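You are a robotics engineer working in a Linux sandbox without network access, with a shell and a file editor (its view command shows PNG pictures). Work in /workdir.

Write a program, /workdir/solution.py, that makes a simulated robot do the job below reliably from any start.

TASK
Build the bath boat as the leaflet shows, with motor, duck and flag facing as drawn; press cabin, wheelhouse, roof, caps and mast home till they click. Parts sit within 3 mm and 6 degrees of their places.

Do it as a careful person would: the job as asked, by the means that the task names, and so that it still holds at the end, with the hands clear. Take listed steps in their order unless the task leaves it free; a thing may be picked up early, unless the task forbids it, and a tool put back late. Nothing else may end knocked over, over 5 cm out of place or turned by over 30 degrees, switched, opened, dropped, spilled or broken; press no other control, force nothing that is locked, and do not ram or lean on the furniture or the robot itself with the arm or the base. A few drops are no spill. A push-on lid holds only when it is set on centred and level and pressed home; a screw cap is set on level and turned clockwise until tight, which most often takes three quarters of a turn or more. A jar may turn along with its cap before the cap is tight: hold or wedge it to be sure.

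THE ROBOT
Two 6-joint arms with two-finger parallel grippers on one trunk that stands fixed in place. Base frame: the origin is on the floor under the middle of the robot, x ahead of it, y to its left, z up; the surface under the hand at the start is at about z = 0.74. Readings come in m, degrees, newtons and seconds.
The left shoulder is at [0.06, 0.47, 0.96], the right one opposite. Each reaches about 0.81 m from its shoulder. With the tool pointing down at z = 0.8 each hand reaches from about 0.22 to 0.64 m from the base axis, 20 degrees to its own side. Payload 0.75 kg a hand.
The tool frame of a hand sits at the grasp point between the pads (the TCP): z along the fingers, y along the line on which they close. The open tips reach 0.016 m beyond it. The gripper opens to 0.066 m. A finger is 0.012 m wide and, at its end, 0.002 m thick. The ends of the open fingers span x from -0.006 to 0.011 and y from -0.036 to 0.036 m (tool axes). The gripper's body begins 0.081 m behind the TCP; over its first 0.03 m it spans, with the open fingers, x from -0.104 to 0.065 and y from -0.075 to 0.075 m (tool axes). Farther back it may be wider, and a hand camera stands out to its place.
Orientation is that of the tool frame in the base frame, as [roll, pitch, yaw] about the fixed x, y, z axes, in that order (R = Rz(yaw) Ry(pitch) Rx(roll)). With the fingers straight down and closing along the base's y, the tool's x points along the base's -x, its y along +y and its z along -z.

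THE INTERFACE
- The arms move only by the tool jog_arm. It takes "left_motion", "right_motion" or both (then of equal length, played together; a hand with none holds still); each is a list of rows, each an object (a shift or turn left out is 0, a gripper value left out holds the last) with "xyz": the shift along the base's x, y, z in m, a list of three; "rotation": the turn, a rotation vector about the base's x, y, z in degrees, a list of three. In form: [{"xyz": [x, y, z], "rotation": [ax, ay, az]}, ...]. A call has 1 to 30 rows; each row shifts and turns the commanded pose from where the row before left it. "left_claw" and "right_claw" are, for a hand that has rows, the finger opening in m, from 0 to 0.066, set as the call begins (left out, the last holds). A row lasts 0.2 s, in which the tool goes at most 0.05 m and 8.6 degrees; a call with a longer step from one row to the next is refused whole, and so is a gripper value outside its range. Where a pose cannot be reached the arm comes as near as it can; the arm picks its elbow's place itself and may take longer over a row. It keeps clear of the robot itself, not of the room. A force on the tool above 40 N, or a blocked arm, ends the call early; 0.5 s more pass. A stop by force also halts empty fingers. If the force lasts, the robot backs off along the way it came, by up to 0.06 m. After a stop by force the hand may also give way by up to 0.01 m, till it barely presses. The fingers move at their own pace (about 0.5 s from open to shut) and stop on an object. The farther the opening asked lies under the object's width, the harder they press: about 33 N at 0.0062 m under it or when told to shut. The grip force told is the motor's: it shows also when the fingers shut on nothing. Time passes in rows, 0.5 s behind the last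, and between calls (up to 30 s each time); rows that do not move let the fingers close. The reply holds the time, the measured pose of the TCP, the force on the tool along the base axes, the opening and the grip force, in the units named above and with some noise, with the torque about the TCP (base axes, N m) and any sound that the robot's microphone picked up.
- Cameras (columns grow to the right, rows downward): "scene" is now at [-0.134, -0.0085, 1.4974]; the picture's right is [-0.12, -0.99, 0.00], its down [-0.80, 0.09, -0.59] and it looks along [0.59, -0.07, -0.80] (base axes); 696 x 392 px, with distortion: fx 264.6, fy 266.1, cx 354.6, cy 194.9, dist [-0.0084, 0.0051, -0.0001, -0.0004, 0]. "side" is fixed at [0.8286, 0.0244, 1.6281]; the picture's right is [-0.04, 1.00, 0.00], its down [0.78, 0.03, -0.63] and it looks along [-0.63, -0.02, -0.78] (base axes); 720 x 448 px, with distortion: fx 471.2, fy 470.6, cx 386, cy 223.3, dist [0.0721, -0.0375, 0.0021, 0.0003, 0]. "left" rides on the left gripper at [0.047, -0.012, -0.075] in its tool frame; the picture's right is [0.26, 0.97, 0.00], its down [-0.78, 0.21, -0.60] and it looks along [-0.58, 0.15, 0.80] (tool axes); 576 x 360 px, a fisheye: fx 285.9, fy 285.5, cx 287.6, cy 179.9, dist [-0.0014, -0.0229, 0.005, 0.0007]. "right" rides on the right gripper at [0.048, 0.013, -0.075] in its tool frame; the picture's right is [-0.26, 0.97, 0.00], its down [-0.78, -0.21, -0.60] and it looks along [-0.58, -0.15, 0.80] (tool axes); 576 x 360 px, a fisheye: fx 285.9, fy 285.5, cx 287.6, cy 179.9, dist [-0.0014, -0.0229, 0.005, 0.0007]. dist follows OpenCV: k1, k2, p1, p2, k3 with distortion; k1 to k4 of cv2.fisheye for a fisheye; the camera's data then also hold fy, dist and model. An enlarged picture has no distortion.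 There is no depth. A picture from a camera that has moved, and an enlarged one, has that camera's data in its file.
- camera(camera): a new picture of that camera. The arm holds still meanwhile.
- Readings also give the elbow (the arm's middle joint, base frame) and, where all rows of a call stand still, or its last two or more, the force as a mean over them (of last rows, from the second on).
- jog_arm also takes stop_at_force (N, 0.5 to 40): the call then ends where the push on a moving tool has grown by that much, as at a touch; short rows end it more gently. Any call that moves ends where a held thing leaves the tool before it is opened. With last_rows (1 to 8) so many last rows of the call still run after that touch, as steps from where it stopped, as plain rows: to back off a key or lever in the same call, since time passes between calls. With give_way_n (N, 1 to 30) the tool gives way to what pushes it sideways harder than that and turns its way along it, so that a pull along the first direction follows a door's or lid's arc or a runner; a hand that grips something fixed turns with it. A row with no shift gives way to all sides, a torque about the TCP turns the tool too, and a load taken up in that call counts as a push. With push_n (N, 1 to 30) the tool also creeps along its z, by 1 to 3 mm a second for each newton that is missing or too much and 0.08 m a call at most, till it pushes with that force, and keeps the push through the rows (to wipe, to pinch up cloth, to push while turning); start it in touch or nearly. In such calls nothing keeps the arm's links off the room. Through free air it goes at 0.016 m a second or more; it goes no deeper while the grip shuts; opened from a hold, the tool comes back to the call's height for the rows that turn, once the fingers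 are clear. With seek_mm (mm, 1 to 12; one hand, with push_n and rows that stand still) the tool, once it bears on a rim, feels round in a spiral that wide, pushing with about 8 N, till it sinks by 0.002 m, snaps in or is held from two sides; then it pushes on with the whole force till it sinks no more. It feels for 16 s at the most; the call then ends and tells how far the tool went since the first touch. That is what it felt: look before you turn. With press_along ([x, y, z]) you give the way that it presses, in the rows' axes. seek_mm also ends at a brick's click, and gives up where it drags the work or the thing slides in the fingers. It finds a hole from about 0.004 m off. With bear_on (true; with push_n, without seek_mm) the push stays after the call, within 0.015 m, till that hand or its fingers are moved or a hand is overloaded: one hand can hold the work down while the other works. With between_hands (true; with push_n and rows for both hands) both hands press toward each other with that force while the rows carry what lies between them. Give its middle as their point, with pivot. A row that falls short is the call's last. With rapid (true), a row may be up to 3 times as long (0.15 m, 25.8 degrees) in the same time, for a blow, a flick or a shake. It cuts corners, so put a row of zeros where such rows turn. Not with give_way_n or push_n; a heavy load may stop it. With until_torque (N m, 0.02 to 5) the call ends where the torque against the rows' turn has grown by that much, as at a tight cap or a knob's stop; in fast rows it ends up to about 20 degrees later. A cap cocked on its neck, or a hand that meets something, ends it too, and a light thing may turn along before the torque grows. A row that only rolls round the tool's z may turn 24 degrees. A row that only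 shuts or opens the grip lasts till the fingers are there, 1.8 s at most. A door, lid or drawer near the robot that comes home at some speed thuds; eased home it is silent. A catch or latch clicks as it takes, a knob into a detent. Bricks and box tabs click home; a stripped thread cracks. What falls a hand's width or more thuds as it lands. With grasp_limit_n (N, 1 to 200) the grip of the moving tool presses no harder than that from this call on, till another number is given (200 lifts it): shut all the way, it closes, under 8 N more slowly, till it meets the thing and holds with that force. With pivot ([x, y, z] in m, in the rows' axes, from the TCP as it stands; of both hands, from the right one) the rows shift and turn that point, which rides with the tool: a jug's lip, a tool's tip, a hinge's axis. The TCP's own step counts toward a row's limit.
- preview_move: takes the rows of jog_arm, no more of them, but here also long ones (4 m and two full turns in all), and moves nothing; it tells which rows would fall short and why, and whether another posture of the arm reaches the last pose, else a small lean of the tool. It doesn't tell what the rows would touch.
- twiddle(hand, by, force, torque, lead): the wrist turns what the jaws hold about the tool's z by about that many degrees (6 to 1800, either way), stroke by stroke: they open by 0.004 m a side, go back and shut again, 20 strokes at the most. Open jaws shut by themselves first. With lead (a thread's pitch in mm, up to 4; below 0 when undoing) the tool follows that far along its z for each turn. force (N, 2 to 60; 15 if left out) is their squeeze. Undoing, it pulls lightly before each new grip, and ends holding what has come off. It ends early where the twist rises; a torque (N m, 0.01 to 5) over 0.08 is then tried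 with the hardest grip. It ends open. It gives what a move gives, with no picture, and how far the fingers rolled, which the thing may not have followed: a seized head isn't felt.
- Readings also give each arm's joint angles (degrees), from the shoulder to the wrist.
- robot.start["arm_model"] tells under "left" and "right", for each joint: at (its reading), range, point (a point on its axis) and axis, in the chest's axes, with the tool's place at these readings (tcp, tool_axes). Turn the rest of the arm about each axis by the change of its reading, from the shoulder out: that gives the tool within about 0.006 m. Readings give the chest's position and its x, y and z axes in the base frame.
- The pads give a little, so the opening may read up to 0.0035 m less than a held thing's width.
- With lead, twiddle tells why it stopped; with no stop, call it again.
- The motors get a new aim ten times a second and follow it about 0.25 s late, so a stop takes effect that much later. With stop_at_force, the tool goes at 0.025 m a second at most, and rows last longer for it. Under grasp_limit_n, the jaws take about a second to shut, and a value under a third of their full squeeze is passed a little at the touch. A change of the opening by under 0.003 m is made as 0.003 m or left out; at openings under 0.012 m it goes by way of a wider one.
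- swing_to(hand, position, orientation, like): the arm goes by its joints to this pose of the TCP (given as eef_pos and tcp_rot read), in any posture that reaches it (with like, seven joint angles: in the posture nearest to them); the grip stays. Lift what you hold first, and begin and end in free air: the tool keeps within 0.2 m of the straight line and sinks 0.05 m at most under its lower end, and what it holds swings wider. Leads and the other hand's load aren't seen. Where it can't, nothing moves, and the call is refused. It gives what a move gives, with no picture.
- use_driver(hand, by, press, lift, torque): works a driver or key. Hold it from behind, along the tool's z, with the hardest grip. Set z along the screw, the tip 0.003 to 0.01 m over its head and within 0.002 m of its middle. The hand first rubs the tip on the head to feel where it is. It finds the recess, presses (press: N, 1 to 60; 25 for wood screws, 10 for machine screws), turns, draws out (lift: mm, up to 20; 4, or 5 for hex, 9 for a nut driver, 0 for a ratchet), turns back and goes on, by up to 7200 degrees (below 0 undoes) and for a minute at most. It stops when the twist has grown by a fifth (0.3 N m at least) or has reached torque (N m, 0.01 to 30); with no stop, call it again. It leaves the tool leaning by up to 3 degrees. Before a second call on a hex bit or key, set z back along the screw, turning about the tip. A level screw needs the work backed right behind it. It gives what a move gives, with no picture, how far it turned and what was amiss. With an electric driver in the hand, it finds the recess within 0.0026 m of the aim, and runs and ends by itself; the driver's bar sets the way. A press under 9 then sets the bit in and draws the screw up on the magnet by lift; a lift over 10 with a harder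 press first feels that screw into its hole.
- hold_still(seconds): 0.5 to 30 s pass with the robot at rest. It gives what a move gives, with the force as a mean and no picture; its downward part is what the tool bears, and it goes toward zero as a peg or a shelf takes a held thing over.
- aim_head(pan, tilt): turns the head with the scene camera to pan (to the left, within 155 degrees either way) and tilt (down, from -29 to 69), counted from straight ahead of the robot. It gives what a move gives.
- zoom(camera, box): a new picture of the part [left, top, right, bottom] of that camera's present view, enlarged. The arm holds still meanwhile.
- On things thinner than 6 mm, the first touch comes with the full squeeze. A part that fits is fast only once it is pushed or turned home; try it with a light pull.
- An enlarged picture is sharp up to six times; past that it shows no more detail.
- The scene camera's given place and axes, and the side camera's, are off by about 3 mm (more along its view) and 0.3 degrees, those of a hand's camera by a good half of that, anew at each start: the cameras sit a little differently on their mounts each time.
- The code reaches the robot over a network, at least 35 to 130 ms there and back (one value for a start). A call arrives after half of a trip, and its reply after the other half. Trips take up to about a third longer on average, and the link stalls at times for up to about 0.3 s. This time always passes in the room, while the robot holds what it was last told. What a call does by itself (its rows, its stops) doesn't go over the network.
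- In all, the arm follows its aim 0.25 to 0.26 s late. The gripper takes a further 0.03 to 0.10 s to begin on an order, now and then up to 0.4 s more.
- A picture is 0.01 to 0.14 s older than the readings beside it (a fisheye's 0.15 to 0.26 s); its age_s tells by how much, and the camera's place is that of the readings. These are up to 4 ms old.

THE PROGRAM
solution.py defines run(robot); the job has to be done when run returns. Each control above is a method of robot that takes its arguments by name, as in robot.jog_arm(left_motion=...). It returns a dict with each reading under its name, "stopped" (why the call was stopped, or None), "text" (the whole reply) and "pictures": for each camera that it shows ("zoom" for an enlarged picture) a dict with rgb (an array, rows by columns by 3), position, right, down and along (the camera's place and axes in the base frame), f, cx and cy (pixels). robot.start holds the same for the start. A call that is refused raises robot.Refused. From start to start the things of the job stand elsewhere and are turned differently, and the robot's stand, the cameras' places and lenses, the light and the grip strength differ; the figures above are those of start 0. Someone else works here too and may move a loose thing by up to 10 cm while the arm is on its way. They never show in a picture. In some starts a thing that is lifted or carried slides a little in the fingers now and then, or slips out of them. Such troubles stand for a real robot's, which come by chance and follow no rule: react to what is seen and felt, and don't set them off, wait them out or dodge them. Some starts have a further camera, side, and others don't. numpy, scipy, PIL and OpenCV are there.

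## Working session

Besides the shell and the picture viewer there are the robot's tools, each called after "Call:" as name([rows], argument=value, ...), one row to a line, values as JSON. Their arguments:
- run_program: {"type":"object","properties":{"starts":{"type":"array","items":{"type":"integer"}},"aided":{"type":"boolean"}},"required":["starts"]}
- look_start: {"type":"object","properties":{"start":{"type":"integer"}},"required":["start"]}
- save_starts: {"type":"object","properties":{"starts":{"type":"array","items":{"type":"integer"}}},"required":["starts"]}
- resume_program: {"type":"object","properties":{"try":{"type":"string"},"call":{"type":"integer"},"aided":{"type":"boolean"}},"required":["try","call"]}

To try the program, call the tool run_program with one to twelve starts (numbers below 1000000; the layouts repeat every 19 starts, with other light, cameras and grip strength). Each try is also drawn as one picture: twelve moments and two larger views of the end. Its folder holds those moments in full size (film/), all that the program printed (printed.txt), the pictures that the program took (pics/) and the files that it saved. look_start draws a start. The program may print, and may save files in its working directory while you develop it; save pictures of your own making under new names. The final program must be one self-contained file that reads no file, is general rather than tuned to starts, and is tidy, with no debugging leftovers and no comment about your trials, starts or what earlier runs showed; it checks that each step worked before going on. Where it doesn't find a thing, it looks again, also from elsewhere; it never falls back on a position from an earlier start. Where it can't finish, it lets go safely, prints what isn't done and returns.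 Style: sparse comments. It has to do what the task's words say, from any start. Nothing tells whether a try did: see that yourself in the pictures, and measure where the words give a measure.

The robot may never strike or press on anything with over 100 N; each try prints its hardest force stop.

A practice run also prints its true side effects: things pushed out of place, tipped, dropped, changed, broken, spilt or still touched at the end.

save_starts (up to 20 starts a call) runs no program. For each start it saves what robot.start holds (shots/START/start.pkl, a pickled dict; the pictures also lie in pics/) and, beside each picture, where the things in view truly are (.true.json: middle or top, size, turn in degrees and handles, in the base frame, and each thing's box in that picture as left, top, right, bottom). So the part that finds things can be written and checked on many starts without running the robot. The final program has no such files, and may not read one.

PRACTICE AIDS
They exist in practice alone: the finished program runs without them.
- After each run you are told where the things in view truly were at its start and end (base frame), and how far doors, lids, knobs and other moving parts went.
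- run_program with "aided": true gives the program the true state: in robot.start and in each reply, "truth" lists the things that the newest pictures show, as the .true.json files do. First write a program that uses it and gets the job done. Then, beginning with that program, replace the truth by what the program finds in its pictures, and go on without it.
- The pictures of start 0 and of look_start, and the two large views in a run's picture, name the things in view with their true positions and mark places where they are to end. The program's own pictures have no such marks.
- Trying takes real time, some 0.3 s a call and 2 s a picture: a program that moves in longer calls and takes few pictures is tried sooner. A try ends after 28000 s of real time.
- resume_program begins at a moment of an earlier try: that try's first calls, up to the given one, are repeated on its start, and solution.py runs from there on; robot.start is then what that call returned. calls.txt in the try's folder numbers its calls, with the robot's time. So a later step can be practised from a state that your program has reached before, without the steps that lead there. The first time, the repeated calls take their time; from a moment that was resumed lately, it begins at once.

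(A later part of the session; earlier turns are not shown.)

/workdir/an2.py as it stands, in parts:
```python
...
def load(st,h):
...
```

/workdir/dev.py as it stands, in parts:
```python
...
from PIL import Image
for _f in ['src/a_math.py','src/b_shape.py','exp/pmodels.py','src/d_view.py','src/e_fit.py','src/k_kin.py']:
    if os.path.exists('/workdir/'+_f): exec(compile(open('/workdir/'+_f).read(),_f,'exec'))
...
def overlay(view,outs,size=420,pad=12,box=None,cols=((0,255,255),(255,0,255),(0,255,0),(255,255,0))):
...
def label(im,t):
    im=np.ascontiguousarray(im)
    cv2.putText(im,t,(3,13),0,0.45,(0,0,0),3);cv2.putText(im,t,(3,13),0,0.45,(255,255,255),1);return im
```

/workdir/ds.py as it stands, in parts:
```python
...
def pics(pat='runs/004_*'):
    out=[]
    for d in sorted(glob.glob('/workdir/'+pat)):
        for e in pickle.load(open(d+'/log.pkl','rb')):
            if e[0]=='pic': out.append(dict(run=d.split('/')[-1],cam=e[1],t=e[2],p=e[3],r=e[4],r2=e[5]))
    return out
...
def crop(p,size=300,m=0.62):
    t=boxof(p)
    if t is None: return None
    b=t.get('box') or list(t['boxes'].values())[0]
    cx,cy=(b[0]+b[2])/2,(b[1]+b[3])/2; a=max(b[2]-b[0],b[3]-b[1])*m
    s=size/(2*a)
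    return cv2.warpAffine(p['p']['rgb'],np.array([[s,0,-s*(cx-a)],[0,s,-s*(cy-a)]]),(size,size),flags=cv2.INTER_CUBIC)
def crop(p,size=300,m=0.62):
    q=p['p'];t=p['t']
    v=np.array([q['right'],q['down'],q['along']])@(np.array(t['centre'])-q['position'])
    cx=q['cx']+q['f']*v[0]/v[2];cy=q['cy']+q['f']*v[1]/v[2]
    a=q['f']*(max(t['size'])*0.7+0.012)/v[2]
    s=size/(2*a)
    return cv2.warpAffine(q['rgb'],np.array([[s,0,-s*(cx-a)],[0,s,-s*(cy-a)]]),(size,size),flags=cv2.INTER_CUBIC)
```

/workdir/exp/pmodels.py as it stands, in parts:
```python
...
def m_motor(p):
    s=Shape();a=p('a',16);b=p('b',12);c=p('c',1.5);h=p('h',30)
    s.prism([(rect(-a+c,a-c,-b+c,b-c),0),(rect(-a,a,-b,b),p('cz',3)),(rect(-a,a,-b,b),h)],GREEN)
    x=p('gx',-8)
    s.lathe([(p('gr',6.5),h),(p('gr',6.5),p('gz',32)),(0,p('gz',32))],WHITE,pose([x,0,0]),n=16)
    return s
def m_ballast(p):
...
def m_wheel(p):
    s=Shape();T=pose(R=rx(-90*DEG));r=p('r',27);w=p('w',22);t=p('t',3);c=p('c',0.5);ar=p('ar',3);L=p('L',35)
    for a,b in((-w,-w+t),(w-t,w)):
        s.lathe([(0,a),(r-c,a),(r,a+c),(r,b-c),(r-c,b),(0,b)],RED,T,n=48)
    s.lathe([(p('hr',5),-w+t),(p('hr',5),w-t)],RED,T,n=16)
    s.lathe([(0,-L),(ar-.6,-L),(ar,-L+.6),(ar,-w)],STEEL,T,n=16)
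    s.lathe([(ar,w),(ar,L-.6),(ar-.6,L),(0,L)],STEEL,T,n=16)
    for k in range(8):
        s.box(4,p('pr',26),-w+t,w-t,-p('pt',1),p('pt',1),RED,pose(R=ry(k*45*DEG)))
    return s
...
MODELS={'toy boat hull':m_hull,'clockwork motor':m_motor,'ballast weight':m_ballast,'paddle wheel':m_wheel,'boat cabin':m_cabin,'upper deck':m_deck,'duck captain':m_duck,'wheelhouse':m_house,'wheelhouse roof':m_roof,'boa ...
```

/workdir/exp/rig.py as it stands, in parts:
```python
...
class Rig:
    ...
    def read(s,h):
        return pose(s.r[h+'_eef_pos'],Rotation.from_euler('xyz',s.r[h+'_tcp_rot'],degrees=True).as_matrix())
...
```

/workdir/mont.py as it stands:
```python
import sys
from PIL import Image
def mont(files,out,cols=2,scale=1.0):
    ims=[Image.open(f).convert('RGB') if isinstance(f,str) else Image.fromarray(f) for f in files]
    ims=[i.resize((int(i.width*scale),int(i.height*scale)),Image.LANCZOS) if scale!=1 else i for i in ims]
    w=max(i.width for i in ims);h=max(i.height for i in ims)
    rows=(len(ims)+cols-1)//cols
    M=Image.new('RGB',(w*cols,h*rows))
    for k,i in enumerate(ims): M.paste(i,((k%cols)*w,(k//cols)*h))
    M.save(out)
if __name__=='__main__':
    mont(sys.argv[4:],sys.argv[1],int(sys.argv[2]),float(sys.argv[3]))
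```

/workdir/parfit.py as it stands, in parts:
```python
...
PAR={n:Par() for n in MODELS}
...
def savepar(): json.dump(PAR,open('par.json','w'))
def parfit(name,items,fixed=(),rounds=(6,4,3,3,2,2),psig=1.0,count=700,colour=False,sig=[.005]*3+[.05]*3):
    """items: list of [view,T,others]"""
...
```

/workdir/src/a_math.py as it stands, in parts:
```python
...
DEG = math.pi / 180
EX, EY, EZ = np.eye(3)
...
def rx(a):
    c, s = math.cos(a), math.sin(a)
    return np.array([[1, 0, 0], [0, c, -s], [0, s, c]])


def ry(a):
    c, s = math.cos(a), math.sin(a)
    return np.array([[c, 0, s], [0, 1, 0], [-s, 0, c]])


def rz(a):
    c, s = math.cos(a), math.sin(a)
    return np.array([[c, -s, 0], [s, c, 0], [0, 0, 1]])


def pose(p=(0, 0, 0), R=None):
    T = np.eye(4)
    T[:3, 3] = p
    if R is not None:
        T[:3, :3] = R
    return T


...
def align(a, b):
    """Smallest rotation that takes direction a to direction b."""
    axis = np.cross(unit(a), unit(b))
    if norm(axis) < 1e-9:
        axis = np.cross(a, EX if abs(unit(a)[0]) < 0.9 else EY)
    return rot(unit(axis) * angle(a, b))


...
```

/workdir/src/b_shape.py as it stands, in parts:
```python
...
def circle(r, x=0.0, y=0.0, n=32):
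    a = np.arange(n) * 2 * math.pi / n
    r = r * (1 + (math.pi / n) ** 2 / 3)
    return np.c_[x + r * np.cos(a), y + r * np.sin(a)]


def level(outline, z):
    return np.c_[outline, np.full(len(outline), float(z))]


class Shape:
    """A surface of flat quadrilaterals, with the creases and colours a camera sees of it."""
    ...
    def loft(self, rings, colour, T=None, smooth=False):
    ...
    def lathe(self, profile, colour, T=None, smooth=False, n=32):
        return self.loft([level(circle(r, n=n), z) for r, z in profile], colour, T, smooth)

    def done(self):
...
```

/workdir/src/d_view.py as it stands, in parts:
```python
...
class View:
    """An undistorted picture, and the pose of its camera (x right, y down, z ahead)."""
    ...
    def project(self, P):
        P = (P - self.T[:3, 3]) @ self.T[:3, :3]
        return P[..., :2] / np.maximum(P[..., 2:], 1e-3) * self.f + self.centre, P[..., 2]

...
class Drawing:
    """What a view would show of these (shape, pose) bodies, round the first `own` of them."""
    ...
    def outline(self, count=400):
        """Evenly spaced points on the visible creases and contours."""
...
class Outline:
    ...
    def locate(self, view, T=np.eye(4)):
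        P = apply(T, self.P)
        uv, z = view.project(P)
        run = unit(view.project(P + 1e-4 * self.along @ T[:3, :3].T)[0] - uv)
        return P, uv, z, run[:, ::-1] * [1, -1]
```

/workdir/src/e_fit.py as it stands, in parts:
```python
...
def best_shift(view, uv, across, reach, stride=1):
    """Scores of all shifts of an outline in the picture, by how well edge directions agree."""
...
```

View /tmp/a.png

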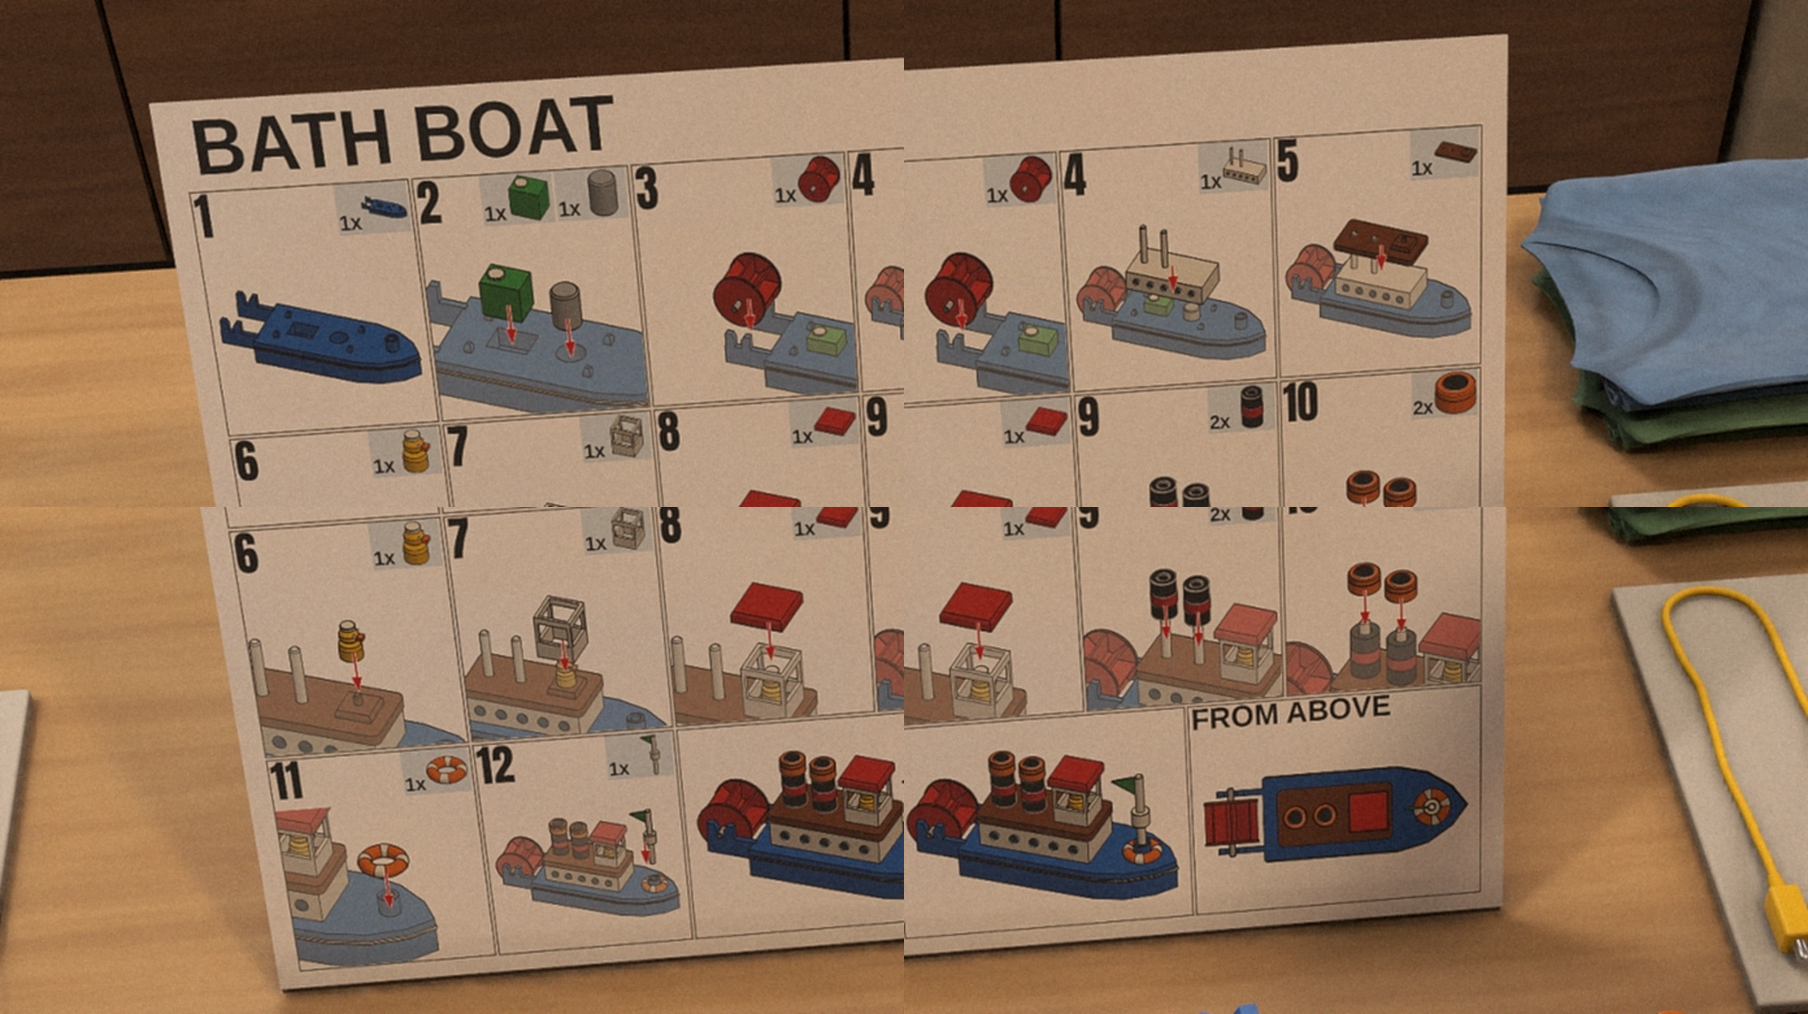

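```bash
cd /workdir && cat > t.py <<'E'
from dev import *
from ds import pics,crop
P=pics()
from collections import defaultdict
D=defaultdict(list)
for k,p in enumerate(P):
    if p['cam'] in('left','right'): D[p['t']['name']].append(k)
for n,v in D.items(): print(n,len(v))
ims=[]
for n in ['clockwork motor','ballast weight','paddle wheel','boat cabin','upper deck','duck captain']:
    v=D[n]
    for k in [v[int(i)] for i in np.linspace(0,len(v)-1,7)]:
        ims.append(label(crop(P[k],270),f"{k} {P[k]['t']['tilt']}"))
mont(ims,'/tmp/a.png',7)
ims=[]
for n in ['wheelhouse','wheelhouse roof','boat funnel','funnel cap','toy life ring','flag mast']:
    v=D[n]
    for k in [v[int(i)] for i in np.linspace(0,len(v)-1,7)]:
        ims.append(label(crop(P[k],270),f"{k} {P[k]['t']['tilt']}"))
mont(ims,'/tmp/b.png',7)
E
python t.py
```

```text
toy boat hull 53
ballast weight 16
clockwork motor 14
paddle wheel 16
upper deck 12
duck captain 16
boat cabin 16
wheelhouse 16
boat funnel 31
toy life ring 16
wheelhouse roof 16
funnel cap 32
flag mast 15
```

View /tmp/a.png

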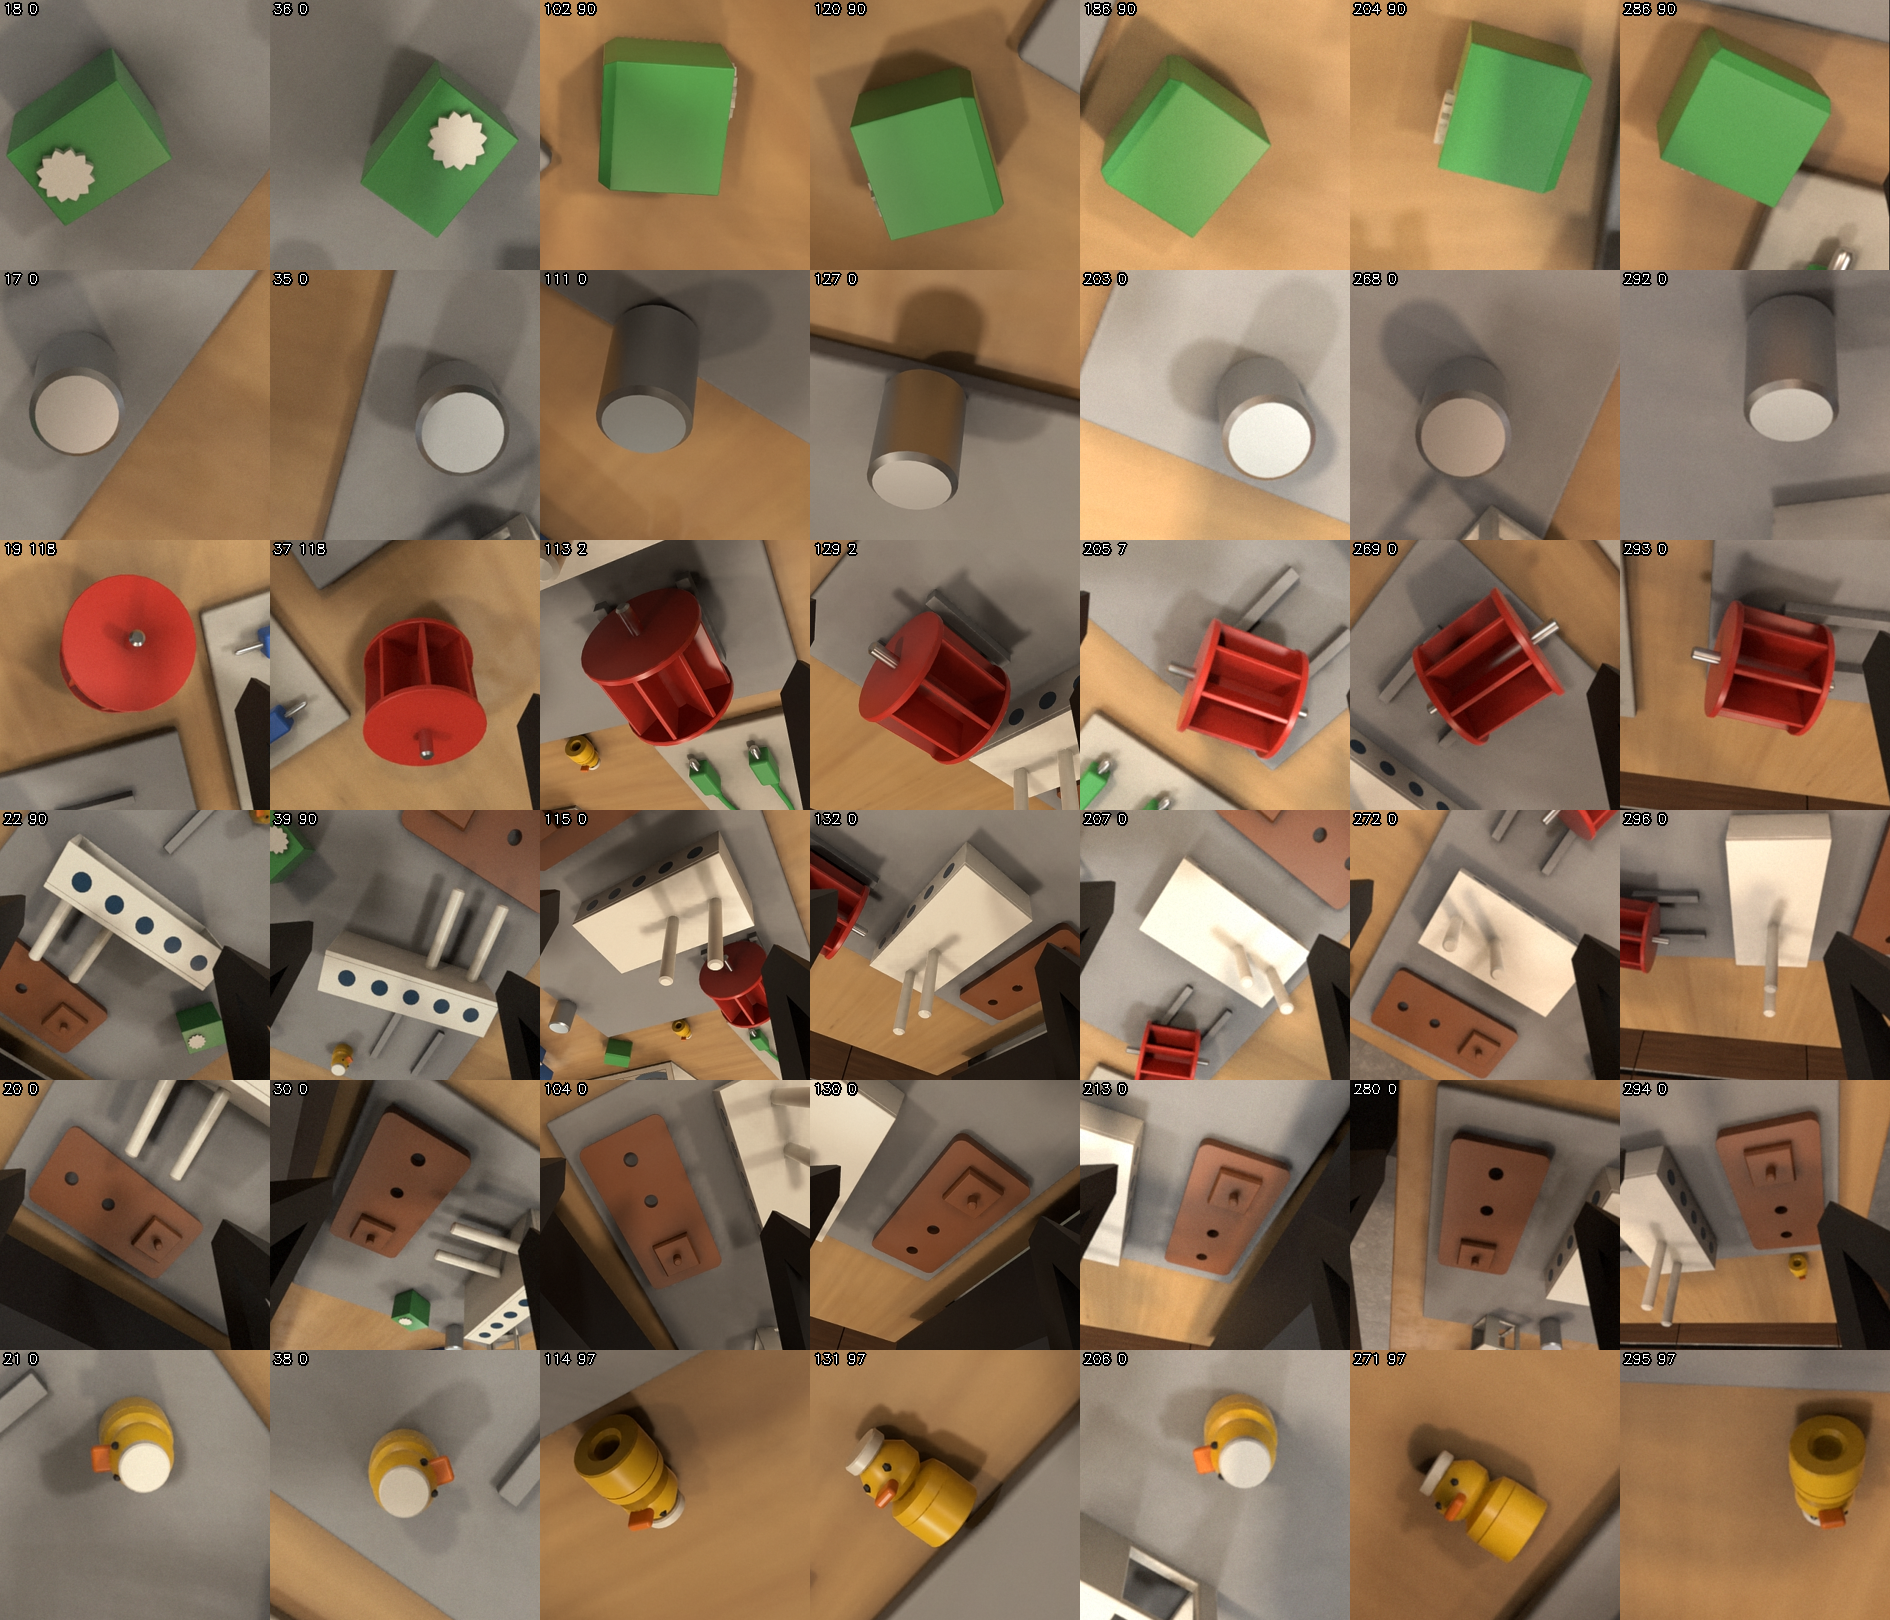

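View /tmp/b.png

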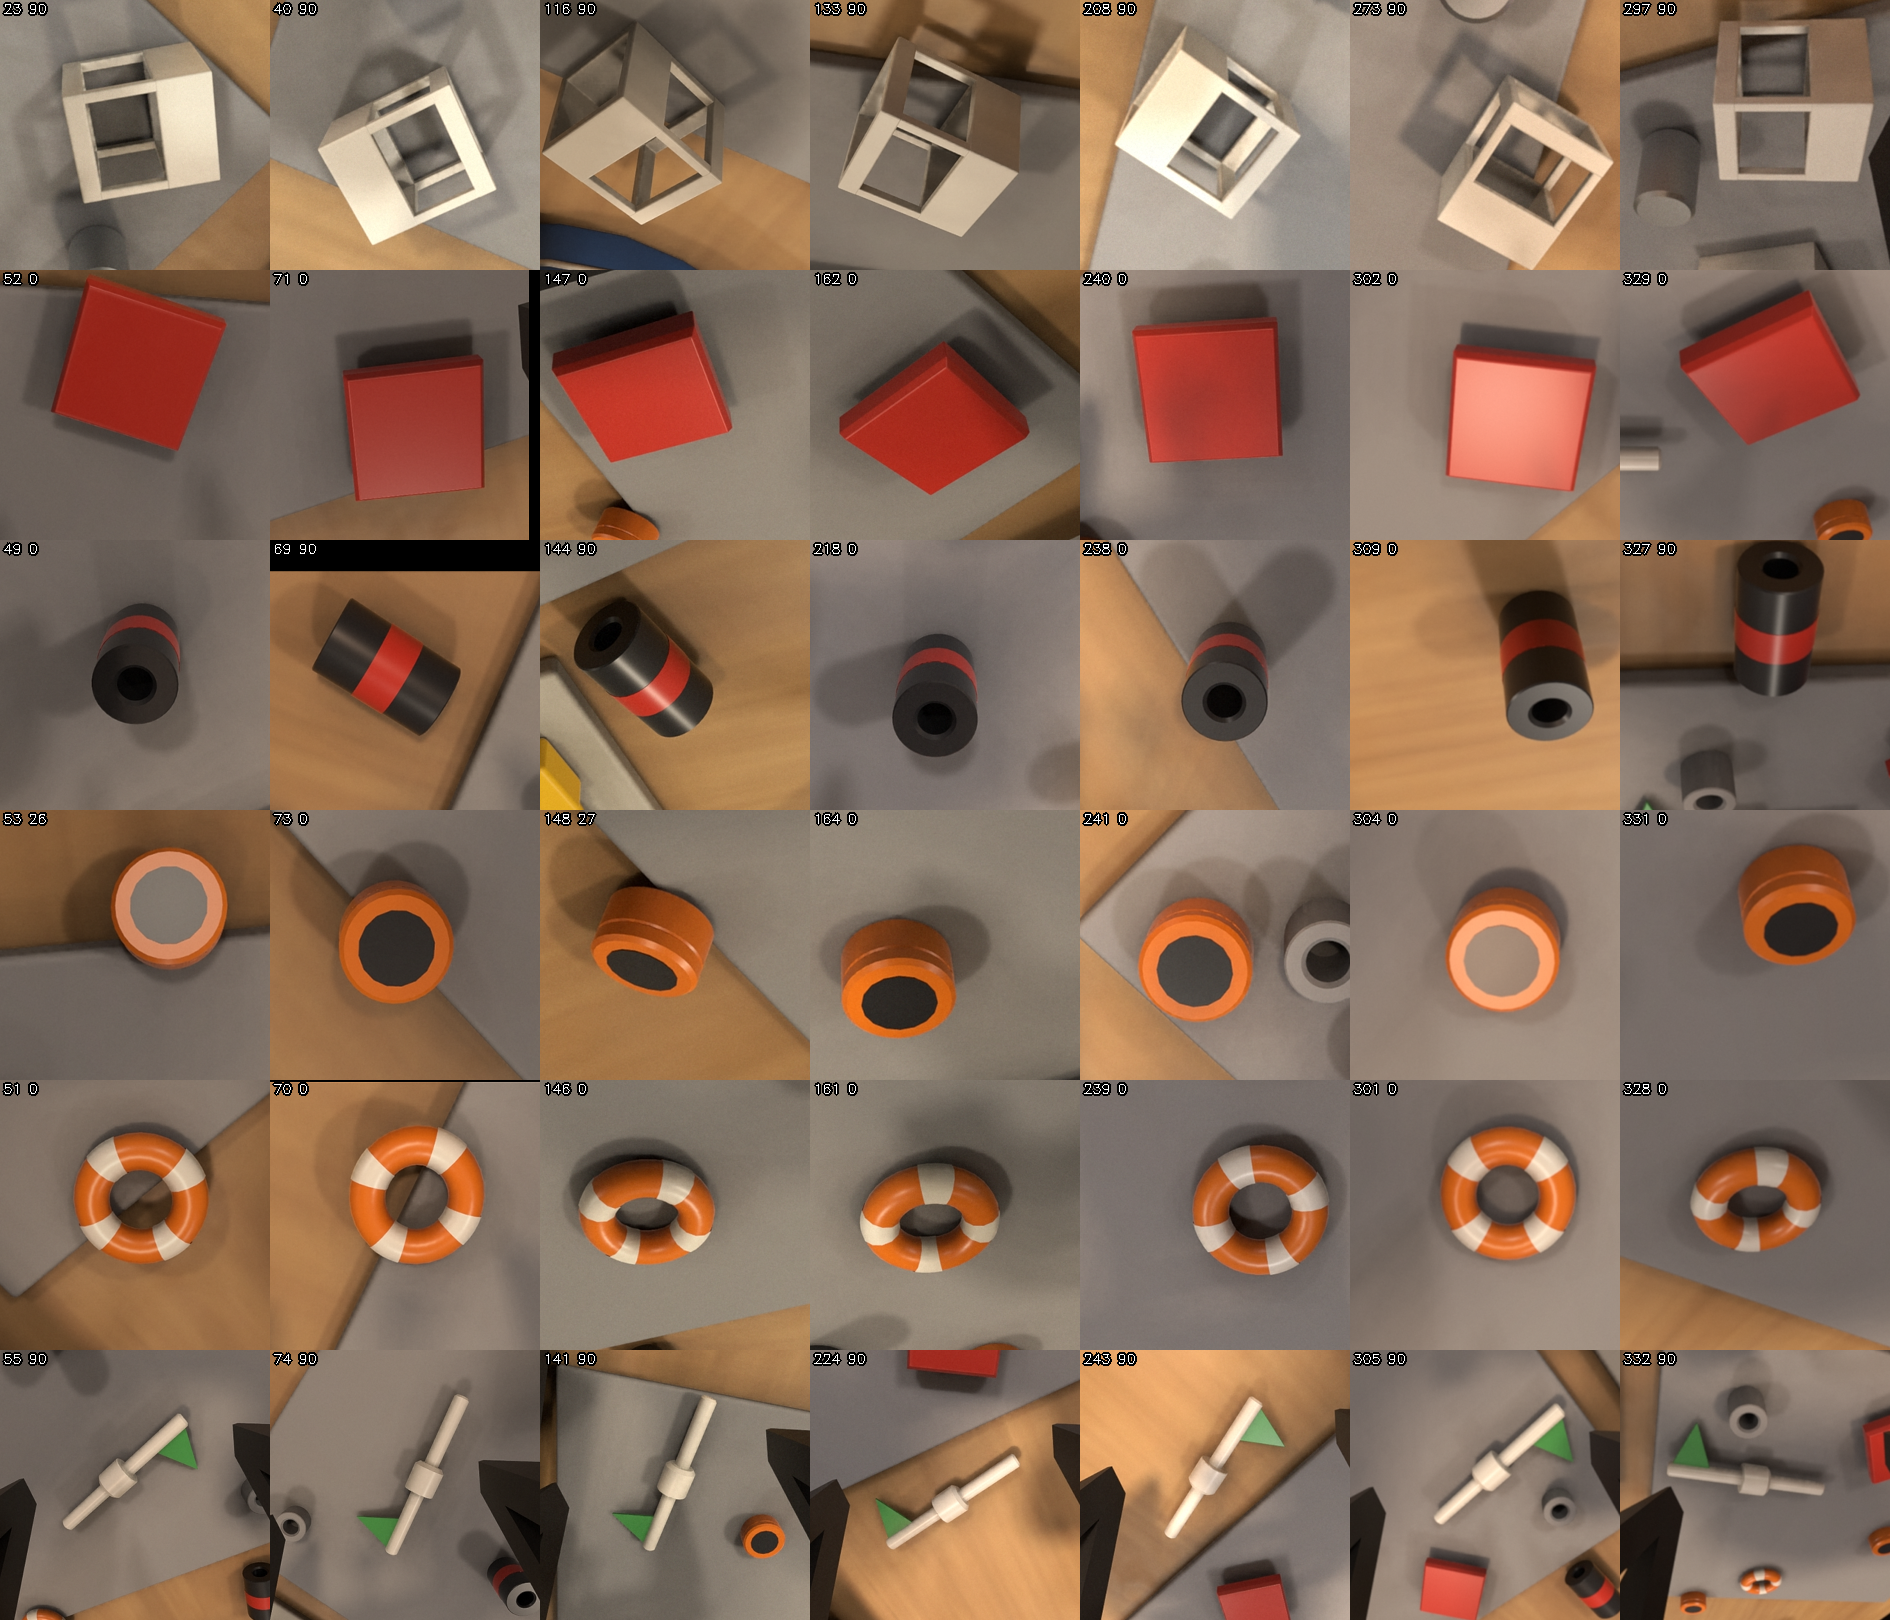

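```bash
cd /workdir && python - <<'E'
import re
s=open('exp/pmodels.py').read()
s=s.replace("""    s.lathe([(p('gr',6.5),h),(p('gr',6.5),p('gz',32)),(0,p('gz',32))],WHITE,pose([x,0,0]),n=16)
""","""    star=circle(1,n=24)*np.where(np.arange(24)%2,p('gi',5.3),p('gr',6.5))[:,None]+[x,0]
    s.loft([level(star,h),level(star,p('gz',32)),level(0*star+[x,0],p('gz',32))],WHITE)
""")
s=s.replace("""s=Shape();T=pose(R=rx(-90*DEG));r=p('r',27)""","""s=Shape();T=None;r=p('r',27)""")
s=s.replace("""s.box(4,p('pr',26),-w+t,w-t,-p('pt',1),p('pt',1),RED,pose(R=ry(k*45*DEG)))""","""s.box(4,p('pr',26),-p('pt',1),p('pt',1),-w+t,w-t,RED,pose(R=rz(k*45*DEG)))""")
s+='''
def tipped(a,b=0): return rz(b*DEG)@np.array([math.sin(a*DEG),0,-math.cos(a*DEG)])
DOWNS={'clockwork motor':[(0,0),(90,0),(90,90),(90,180),(90,270)],'ballast weight':[(0,0),(90,0)],
'paddle wheel':[(90,0),(90,15),(90,30),(26,0),(26,22)],'boat cabin':[(0,0),(90,90),(90,270)],'upper deck':[(0,0)],
'duck captain':[(0,0)]+[(97,a) for a in range(60,301,40)],'wheelhouse':[(90,0),(0,0)],'wheelhouse roof':[(0,0)],'boat funnel':[(0,0),(90,0)],
'funnel cap':[(0,0),(26,0)],'toy life ring':[(0,0),(20,0),(20,45)],'flag mast':[(90,80),(90,100),(90,260),(90,280)]}
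'''
open('exp/pmodels.py','w').write(s)
E
cat > calib1.py <<'E'
from parfit import *
from ds import pics
P=pics()
SH={n:m(PAR[n]).done() for n,m in MODELS.items()}
def search(v,name,c,tilt,reach):
    s=SH[name];found=[]
    for a,b in DOWNS[name]:
        if name!='paddle wheel' and abs(a-tilt)>20: continue
        R0=align(tipped(a,b),-EZ)
        n=1 if a==0 and name in('ballast weight','boat funnel','funnel cap') else 24 if s.radius<0.04 else 48
        for k in range(n):
            R=rz(k*2*math.pi/n)@R0
            T=pose(c-R@s.middle,R)
            o=Drawing(v,[(s,T)],limit=100).outline(100)
            if len(o.P)<20: continue
            _,uv,z,nn=o.locate(v)
            S,st=best_shift(v,uv,nn,reach,3)
            j,i=np.unravel_index(S.argmax(),S.shape)
            u0=v.project(c)[0]
            Q=align(v.ray(u0),v.ray(u0+[st[i],st[j]]))
            found.append((S.max(),pose(v.T[:3,3],Q)@pose(-v.T[:3,3])@T))
    found.sort(key=lambda x:-x[0])
    fits=[Fit(v,[(s,T)],[.008]*3+[.1]*3,reach=(12,8,5,3,3),colour=False,count=300) for _,T in found[:5]]
    return max(fits,key=lambda f:f.score)
if __name__=='__main__':
    out={}
    for k,p in enumerate(P):
        t=p['t']
        if 'hull' in t['name'] or p['cam'] not in('left','right') or k%2!=int(sys.argv[1]): continue
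        v=View(p['p'])
        z=v.project(np.array(t['centre']))[1]
        f=search(v,t['name'],np.array(t['centre']),t['tilt'],int(0.022*v.f/z/3)*3)
        out[k]=(f.T,f.score)
    pickle.dump(out,open(f'/tmp/p{sys.argv[1]}.pkl','wb'))
E
export OMP_NUM_THREADS=1 OPENBLAS_NUM_THREADS=1; time (python calib1.py 0 & python calib1.py 1; wait)
cat > t.py <<'E'
from calib1 import *
O={**pickle.load(open('/tmp/p0.pkl','rb')),**pickle.load(open('/tmp/p1.pkl','rb'))}
pickle.dump(O,open('parts0.pkl','wb'))
for n in MODELS:
    print(n,[(k,round(O[k][1],2)) for k in sorted(O) if P[k]['t']['name']==n])
E
python t.py
```

```text
toy boat hull []
clockwork motor [(18, 0.48), (28, 0.58), (36, 0.48), (42, 0.56), (102, 0.7), (112, 0.65), (120, 0.68), (128, 0.61), (186, 0.6), (196, 0.68), (204, 0.63), (211, 0.48), (278, 0.67), (286, 0.64)]
ballast weight [(17, 0.68), (27, 0.67), (35, 0.7), (41, 0.75), (101, 0.74), (111, 0.73), (119, 0.79), (127, 0.78), (185, 0.65), (195, 0.6), (203, 0.65), (210, 0.69), (268, 0.58), (277, 0.66), (285, 0.66), (292, 0.72)]
paddle wheel [(19, 0.55), (29, 0.55), (37, 0.58), (43, 0.56), (103, 0.51), (113, 0.54), (121, 0.53), (129, 0.54), (187, 0.51), (197, 0.52), (205, 0.5), (212, 0.55), (269, 0.48), (279, 0.48), (287, 0.5), (293, 0.51)]
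boat cabin [(22, 0.5), (32, 0.4), (39, 0.53), (46, 0.58), (106, 0.75), (115, 0.59), (124, 0.71), (132, 0.62), (190, 0.7), (199, 0.54), (207, 0.59), (215, 0.65), (272, 0.57), (282, 0.58), (290, 0.56), (296, 0.75)]
upper deck [(20, 0.52), (30, 0.52), (44, 0.51), (104, 0.5), (122, 0.5), (130, 0.58), (188, 0.47), (213, 0.44), (270, 0.5), (280, 0.48), (288, 0.45), (294, 0.48)]
duck captain [(21, 0.46), (31, 0.38), (38, 0.45), (45, 0.48), (105, 0.44), (114, 0.4), (123, 0.42), (131, 0.35), (189, 0.39), (198, 0.42), (206, 0.42), (214, 0.4), (271, 0.46), (281, 0.37), (289, 0.42), (295, 0.35)]
wheelhouse [(23, 0.51), (33, 0.47), (40, 0.47), (47, 0.49), (107, 0.47), (116, 0.5), (125, 0.49), (133, 0.45), (191, 0.47), (200, 0.44), (208, 0.5), (216, 0.49), (273, 0.45), (283, 0.45), (291, 0.5), (297, 0.44)]
wheelhouse roof [(52, 0.48), (62, 0.6), (71, 0.51), (78, 0.54), (138, 0.52), (147, 0.51), (156, 0.51), (162, 0.46), (221, 0.45), (231, 0.56), (240, 0.57), (247, 0.5), (302, 0.57), (312, 0.5), (322, 0.54), (329, 0.51)]
boat funnel [(49, 0.53), (50, 0.51), (59, 0.51), (60, 0.48), (68, 0.46), (69, 0.42), (75, 0.51), (76, 0.39), (135, 0.51), (136, 0.55), (144, 0.43), (145, 0.46), (153, 0.48), (154, 0.45), (160, 0.49), (218, 0.52), (219, 0.54), (228, 0.51), (229, 0.54), (237, 0.48), (238, 0.55), (244, 0.51), (245, 0.49), (299, 0.48), (300, 0.49), (309, 0.47), (310, 0.46), (319, 0.47), (320, 0.5), (326, 0.5), (327, 0.4)]
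funnel cap [(53, 0.65), (54, 0.62), (63, 0.63), (64, 0.62), (72, 0.65), (73, 0.59), (79, 0.63), (80, 0.68), (139, 0.64), (140, 0.56), (148, 0.7), (149, 0.64), (157, 0.58), (158, 0.59), (163, 0.56), (164, 0.64), (222, 0.61), (223, 0.62), (232, 0.62), (233, 0.66), (241, 0.61), (242, 0.59), (248, 0.63), (249, 0.64), (303, 0.6), (304, 0.63), (313, 0.63), (314, 0.62), (323, 0.56), (324, 0.54), (330, 0.61), (331, 0.63)]
toy life ring [(51, 0.48), (61, 0.5), (70, 0.47), (77, 0.55), (137, 0.5), (146, 0.52), (155, 0.5), (161, 0.53), (220, 0.51), (230, 0.55), (239, 0.51), (246, 0.54), (301, 0.51), (311, 0.54), (321, 0.5), (328, 0.55)]
flag mast [(55, 0.6), (65, 0.52), (74, 0.65), (81, 0.51), (141, 0.54), (159, 0.56), (165, 0.51), (224, 0.63), (234, 0.49), (243, 0.62), (250, 0.51), (305, 0.61), (315, 0.52), (325, 0.56), (332, 0.55)]
real	1m2.135s
user	1m41.680s
sys	0m1.232s
```

```bash
cd /workdir && cat > fitall.py <<'E'
from parfit import *
from ds import pics
P=pics()
O=pickle.load(open('parts0.pkl','rb'))
FIX={'clockwork motor':('a','h'),'ballast weight':('r',),'paddle wheel':('r',),'boat cabin':('a','h'),'upper deck':('a','h'),'duck captain':('r','z8'),'wheelhouse':('a',),'wheelhouse roof':('a','h','q'),'boat funnel':('r',),'funnel cap':('r','h'),'toy life ring':('R',),'flag mast':('h',)}
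names=sys.argv[1:] or list(FIX)
ims=[]
for n in FIX:
    if not any(x in n for x in names): continue
    ks=[k for k in sorted(O) if P[k]['t']['name']==n]
    items=[[View(P[k]['p']),O[k][0]] for k in ks]
    sc=parfit(n,items,fixed=FIX[n],rounds=(6,6,4,4,3,3,3,2,2),count=400)
    for k,it,s in zip(ks,items,sc): O[k]=(it[1],s)
    s=MODELS[n](PAR[n]).done()
    for i in (0,len(ks)//3,2*len(ks)//3,-1) if len(names)<4 else (1,len(ks)//2):
        v,T=items[i]
        ims.append(label(overlay(v,[Drawing(v,[(s,T)],limit=500).outline(500)],460),str(ks[i])))
savepar();pickle.dump(O,open('parts0.pkl','wb'))
mont(ims[:12],'/tmp/a.png',4)
if ims[12:]: mont(ims[12:],'/tmp/b.png',4)
E
export OMP_NUM_THREADS=1 OPENBLAS_NUM_THREADS=1; time python fitall.py
```

```text
clockwork motor score 0.605 rms 0.311 b=11.97 c=1.47 cz=2.90 gx=-7.73 gi=4.73(±0.1) gr=6.47 gz=32.22
ballast weight score 0.7 rms 0.23 c=1.48 cz=1.50 h=30.28
paddle wheel score 0.612 rms 0.45 w=22.07 t=2.81 c=-0.01 ar=2.90 L=35.19 hr=5.50(±0.9) pr=26.06 pt=1.03
boat cabin score 0.712 rms 0.288 b=28.05 t=2.77(±0.6) pr=3.85 px0=-40.08 px1=-10.07 pz1=78.20(±0.1) pr2=2.80 pz=79.47(±0.1) wr=5.06 wd=20.02 wo=0.22 wz=13.04
upper deck score 0.545 rms 0.389 b=28.84 r=6.02(±0.2) hx0=-40.08(±0.1) hx1=-9.85(±0.3) hr=4.45 bx=30.53 bq=13.95 bz1=11.82(±0.2) bq2=12.25 bz=13.36(±0.1) pr=2.96(±0.1) pz1=20.97(±0.4) pr2=1.68(±0.2) pz=21.73(±0.5)
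duck captain score 0.503 rms 0.513 hr=3.38 hr2=4.44 z1=8.50 r2=7.86 z2=12.08 r3=5.52 z3=14.53 r4=3.81(±0.2) r5=7.01 z5=16.97(±0.1) r6=7.06 z6=20.19(±0.1) r7=4.28 z7=24.24 cr=5.31 bx=11.57(±0.1) bw=2.71 bz0=17.53(±0.1) bz1=19.29(±0.1) er=0.84 ex=5.61 ey=3.56 ez=21.23
wheelhouse score 0.558 rms 0.409 i=14.36 z1=15.94 z2=36.30 h=42.16 c=13.04
wheelhouse roof score 0.668 rms 0.318 z=6.36 cz=2.28 c=1.17
boat funnel score 0.618 rms 0.493 i=4.38 c=0.88 h=34.23 z0=12.10 z1=21.97
funnel cap score 0.702 rms 0.317 z1=7.91 z2=11.86 r2=11.00 r3=7.95
toy life ring score 0.572 rms 0.631 r=4.81
flag mast score 0.684 rms 0.301 r=3.89 c0=37.94 c1=52.02 cr=8.47 tr=2.25(±0.3) r0=3.91 tz=0.94(±0.1) f0=70.42 f1=89.95 fx=-28.09(±0.2) fz=80.07(±0.1) ft=0.15
real	0m32.303s
user	0m31.198s
sys	0m0.671s
```

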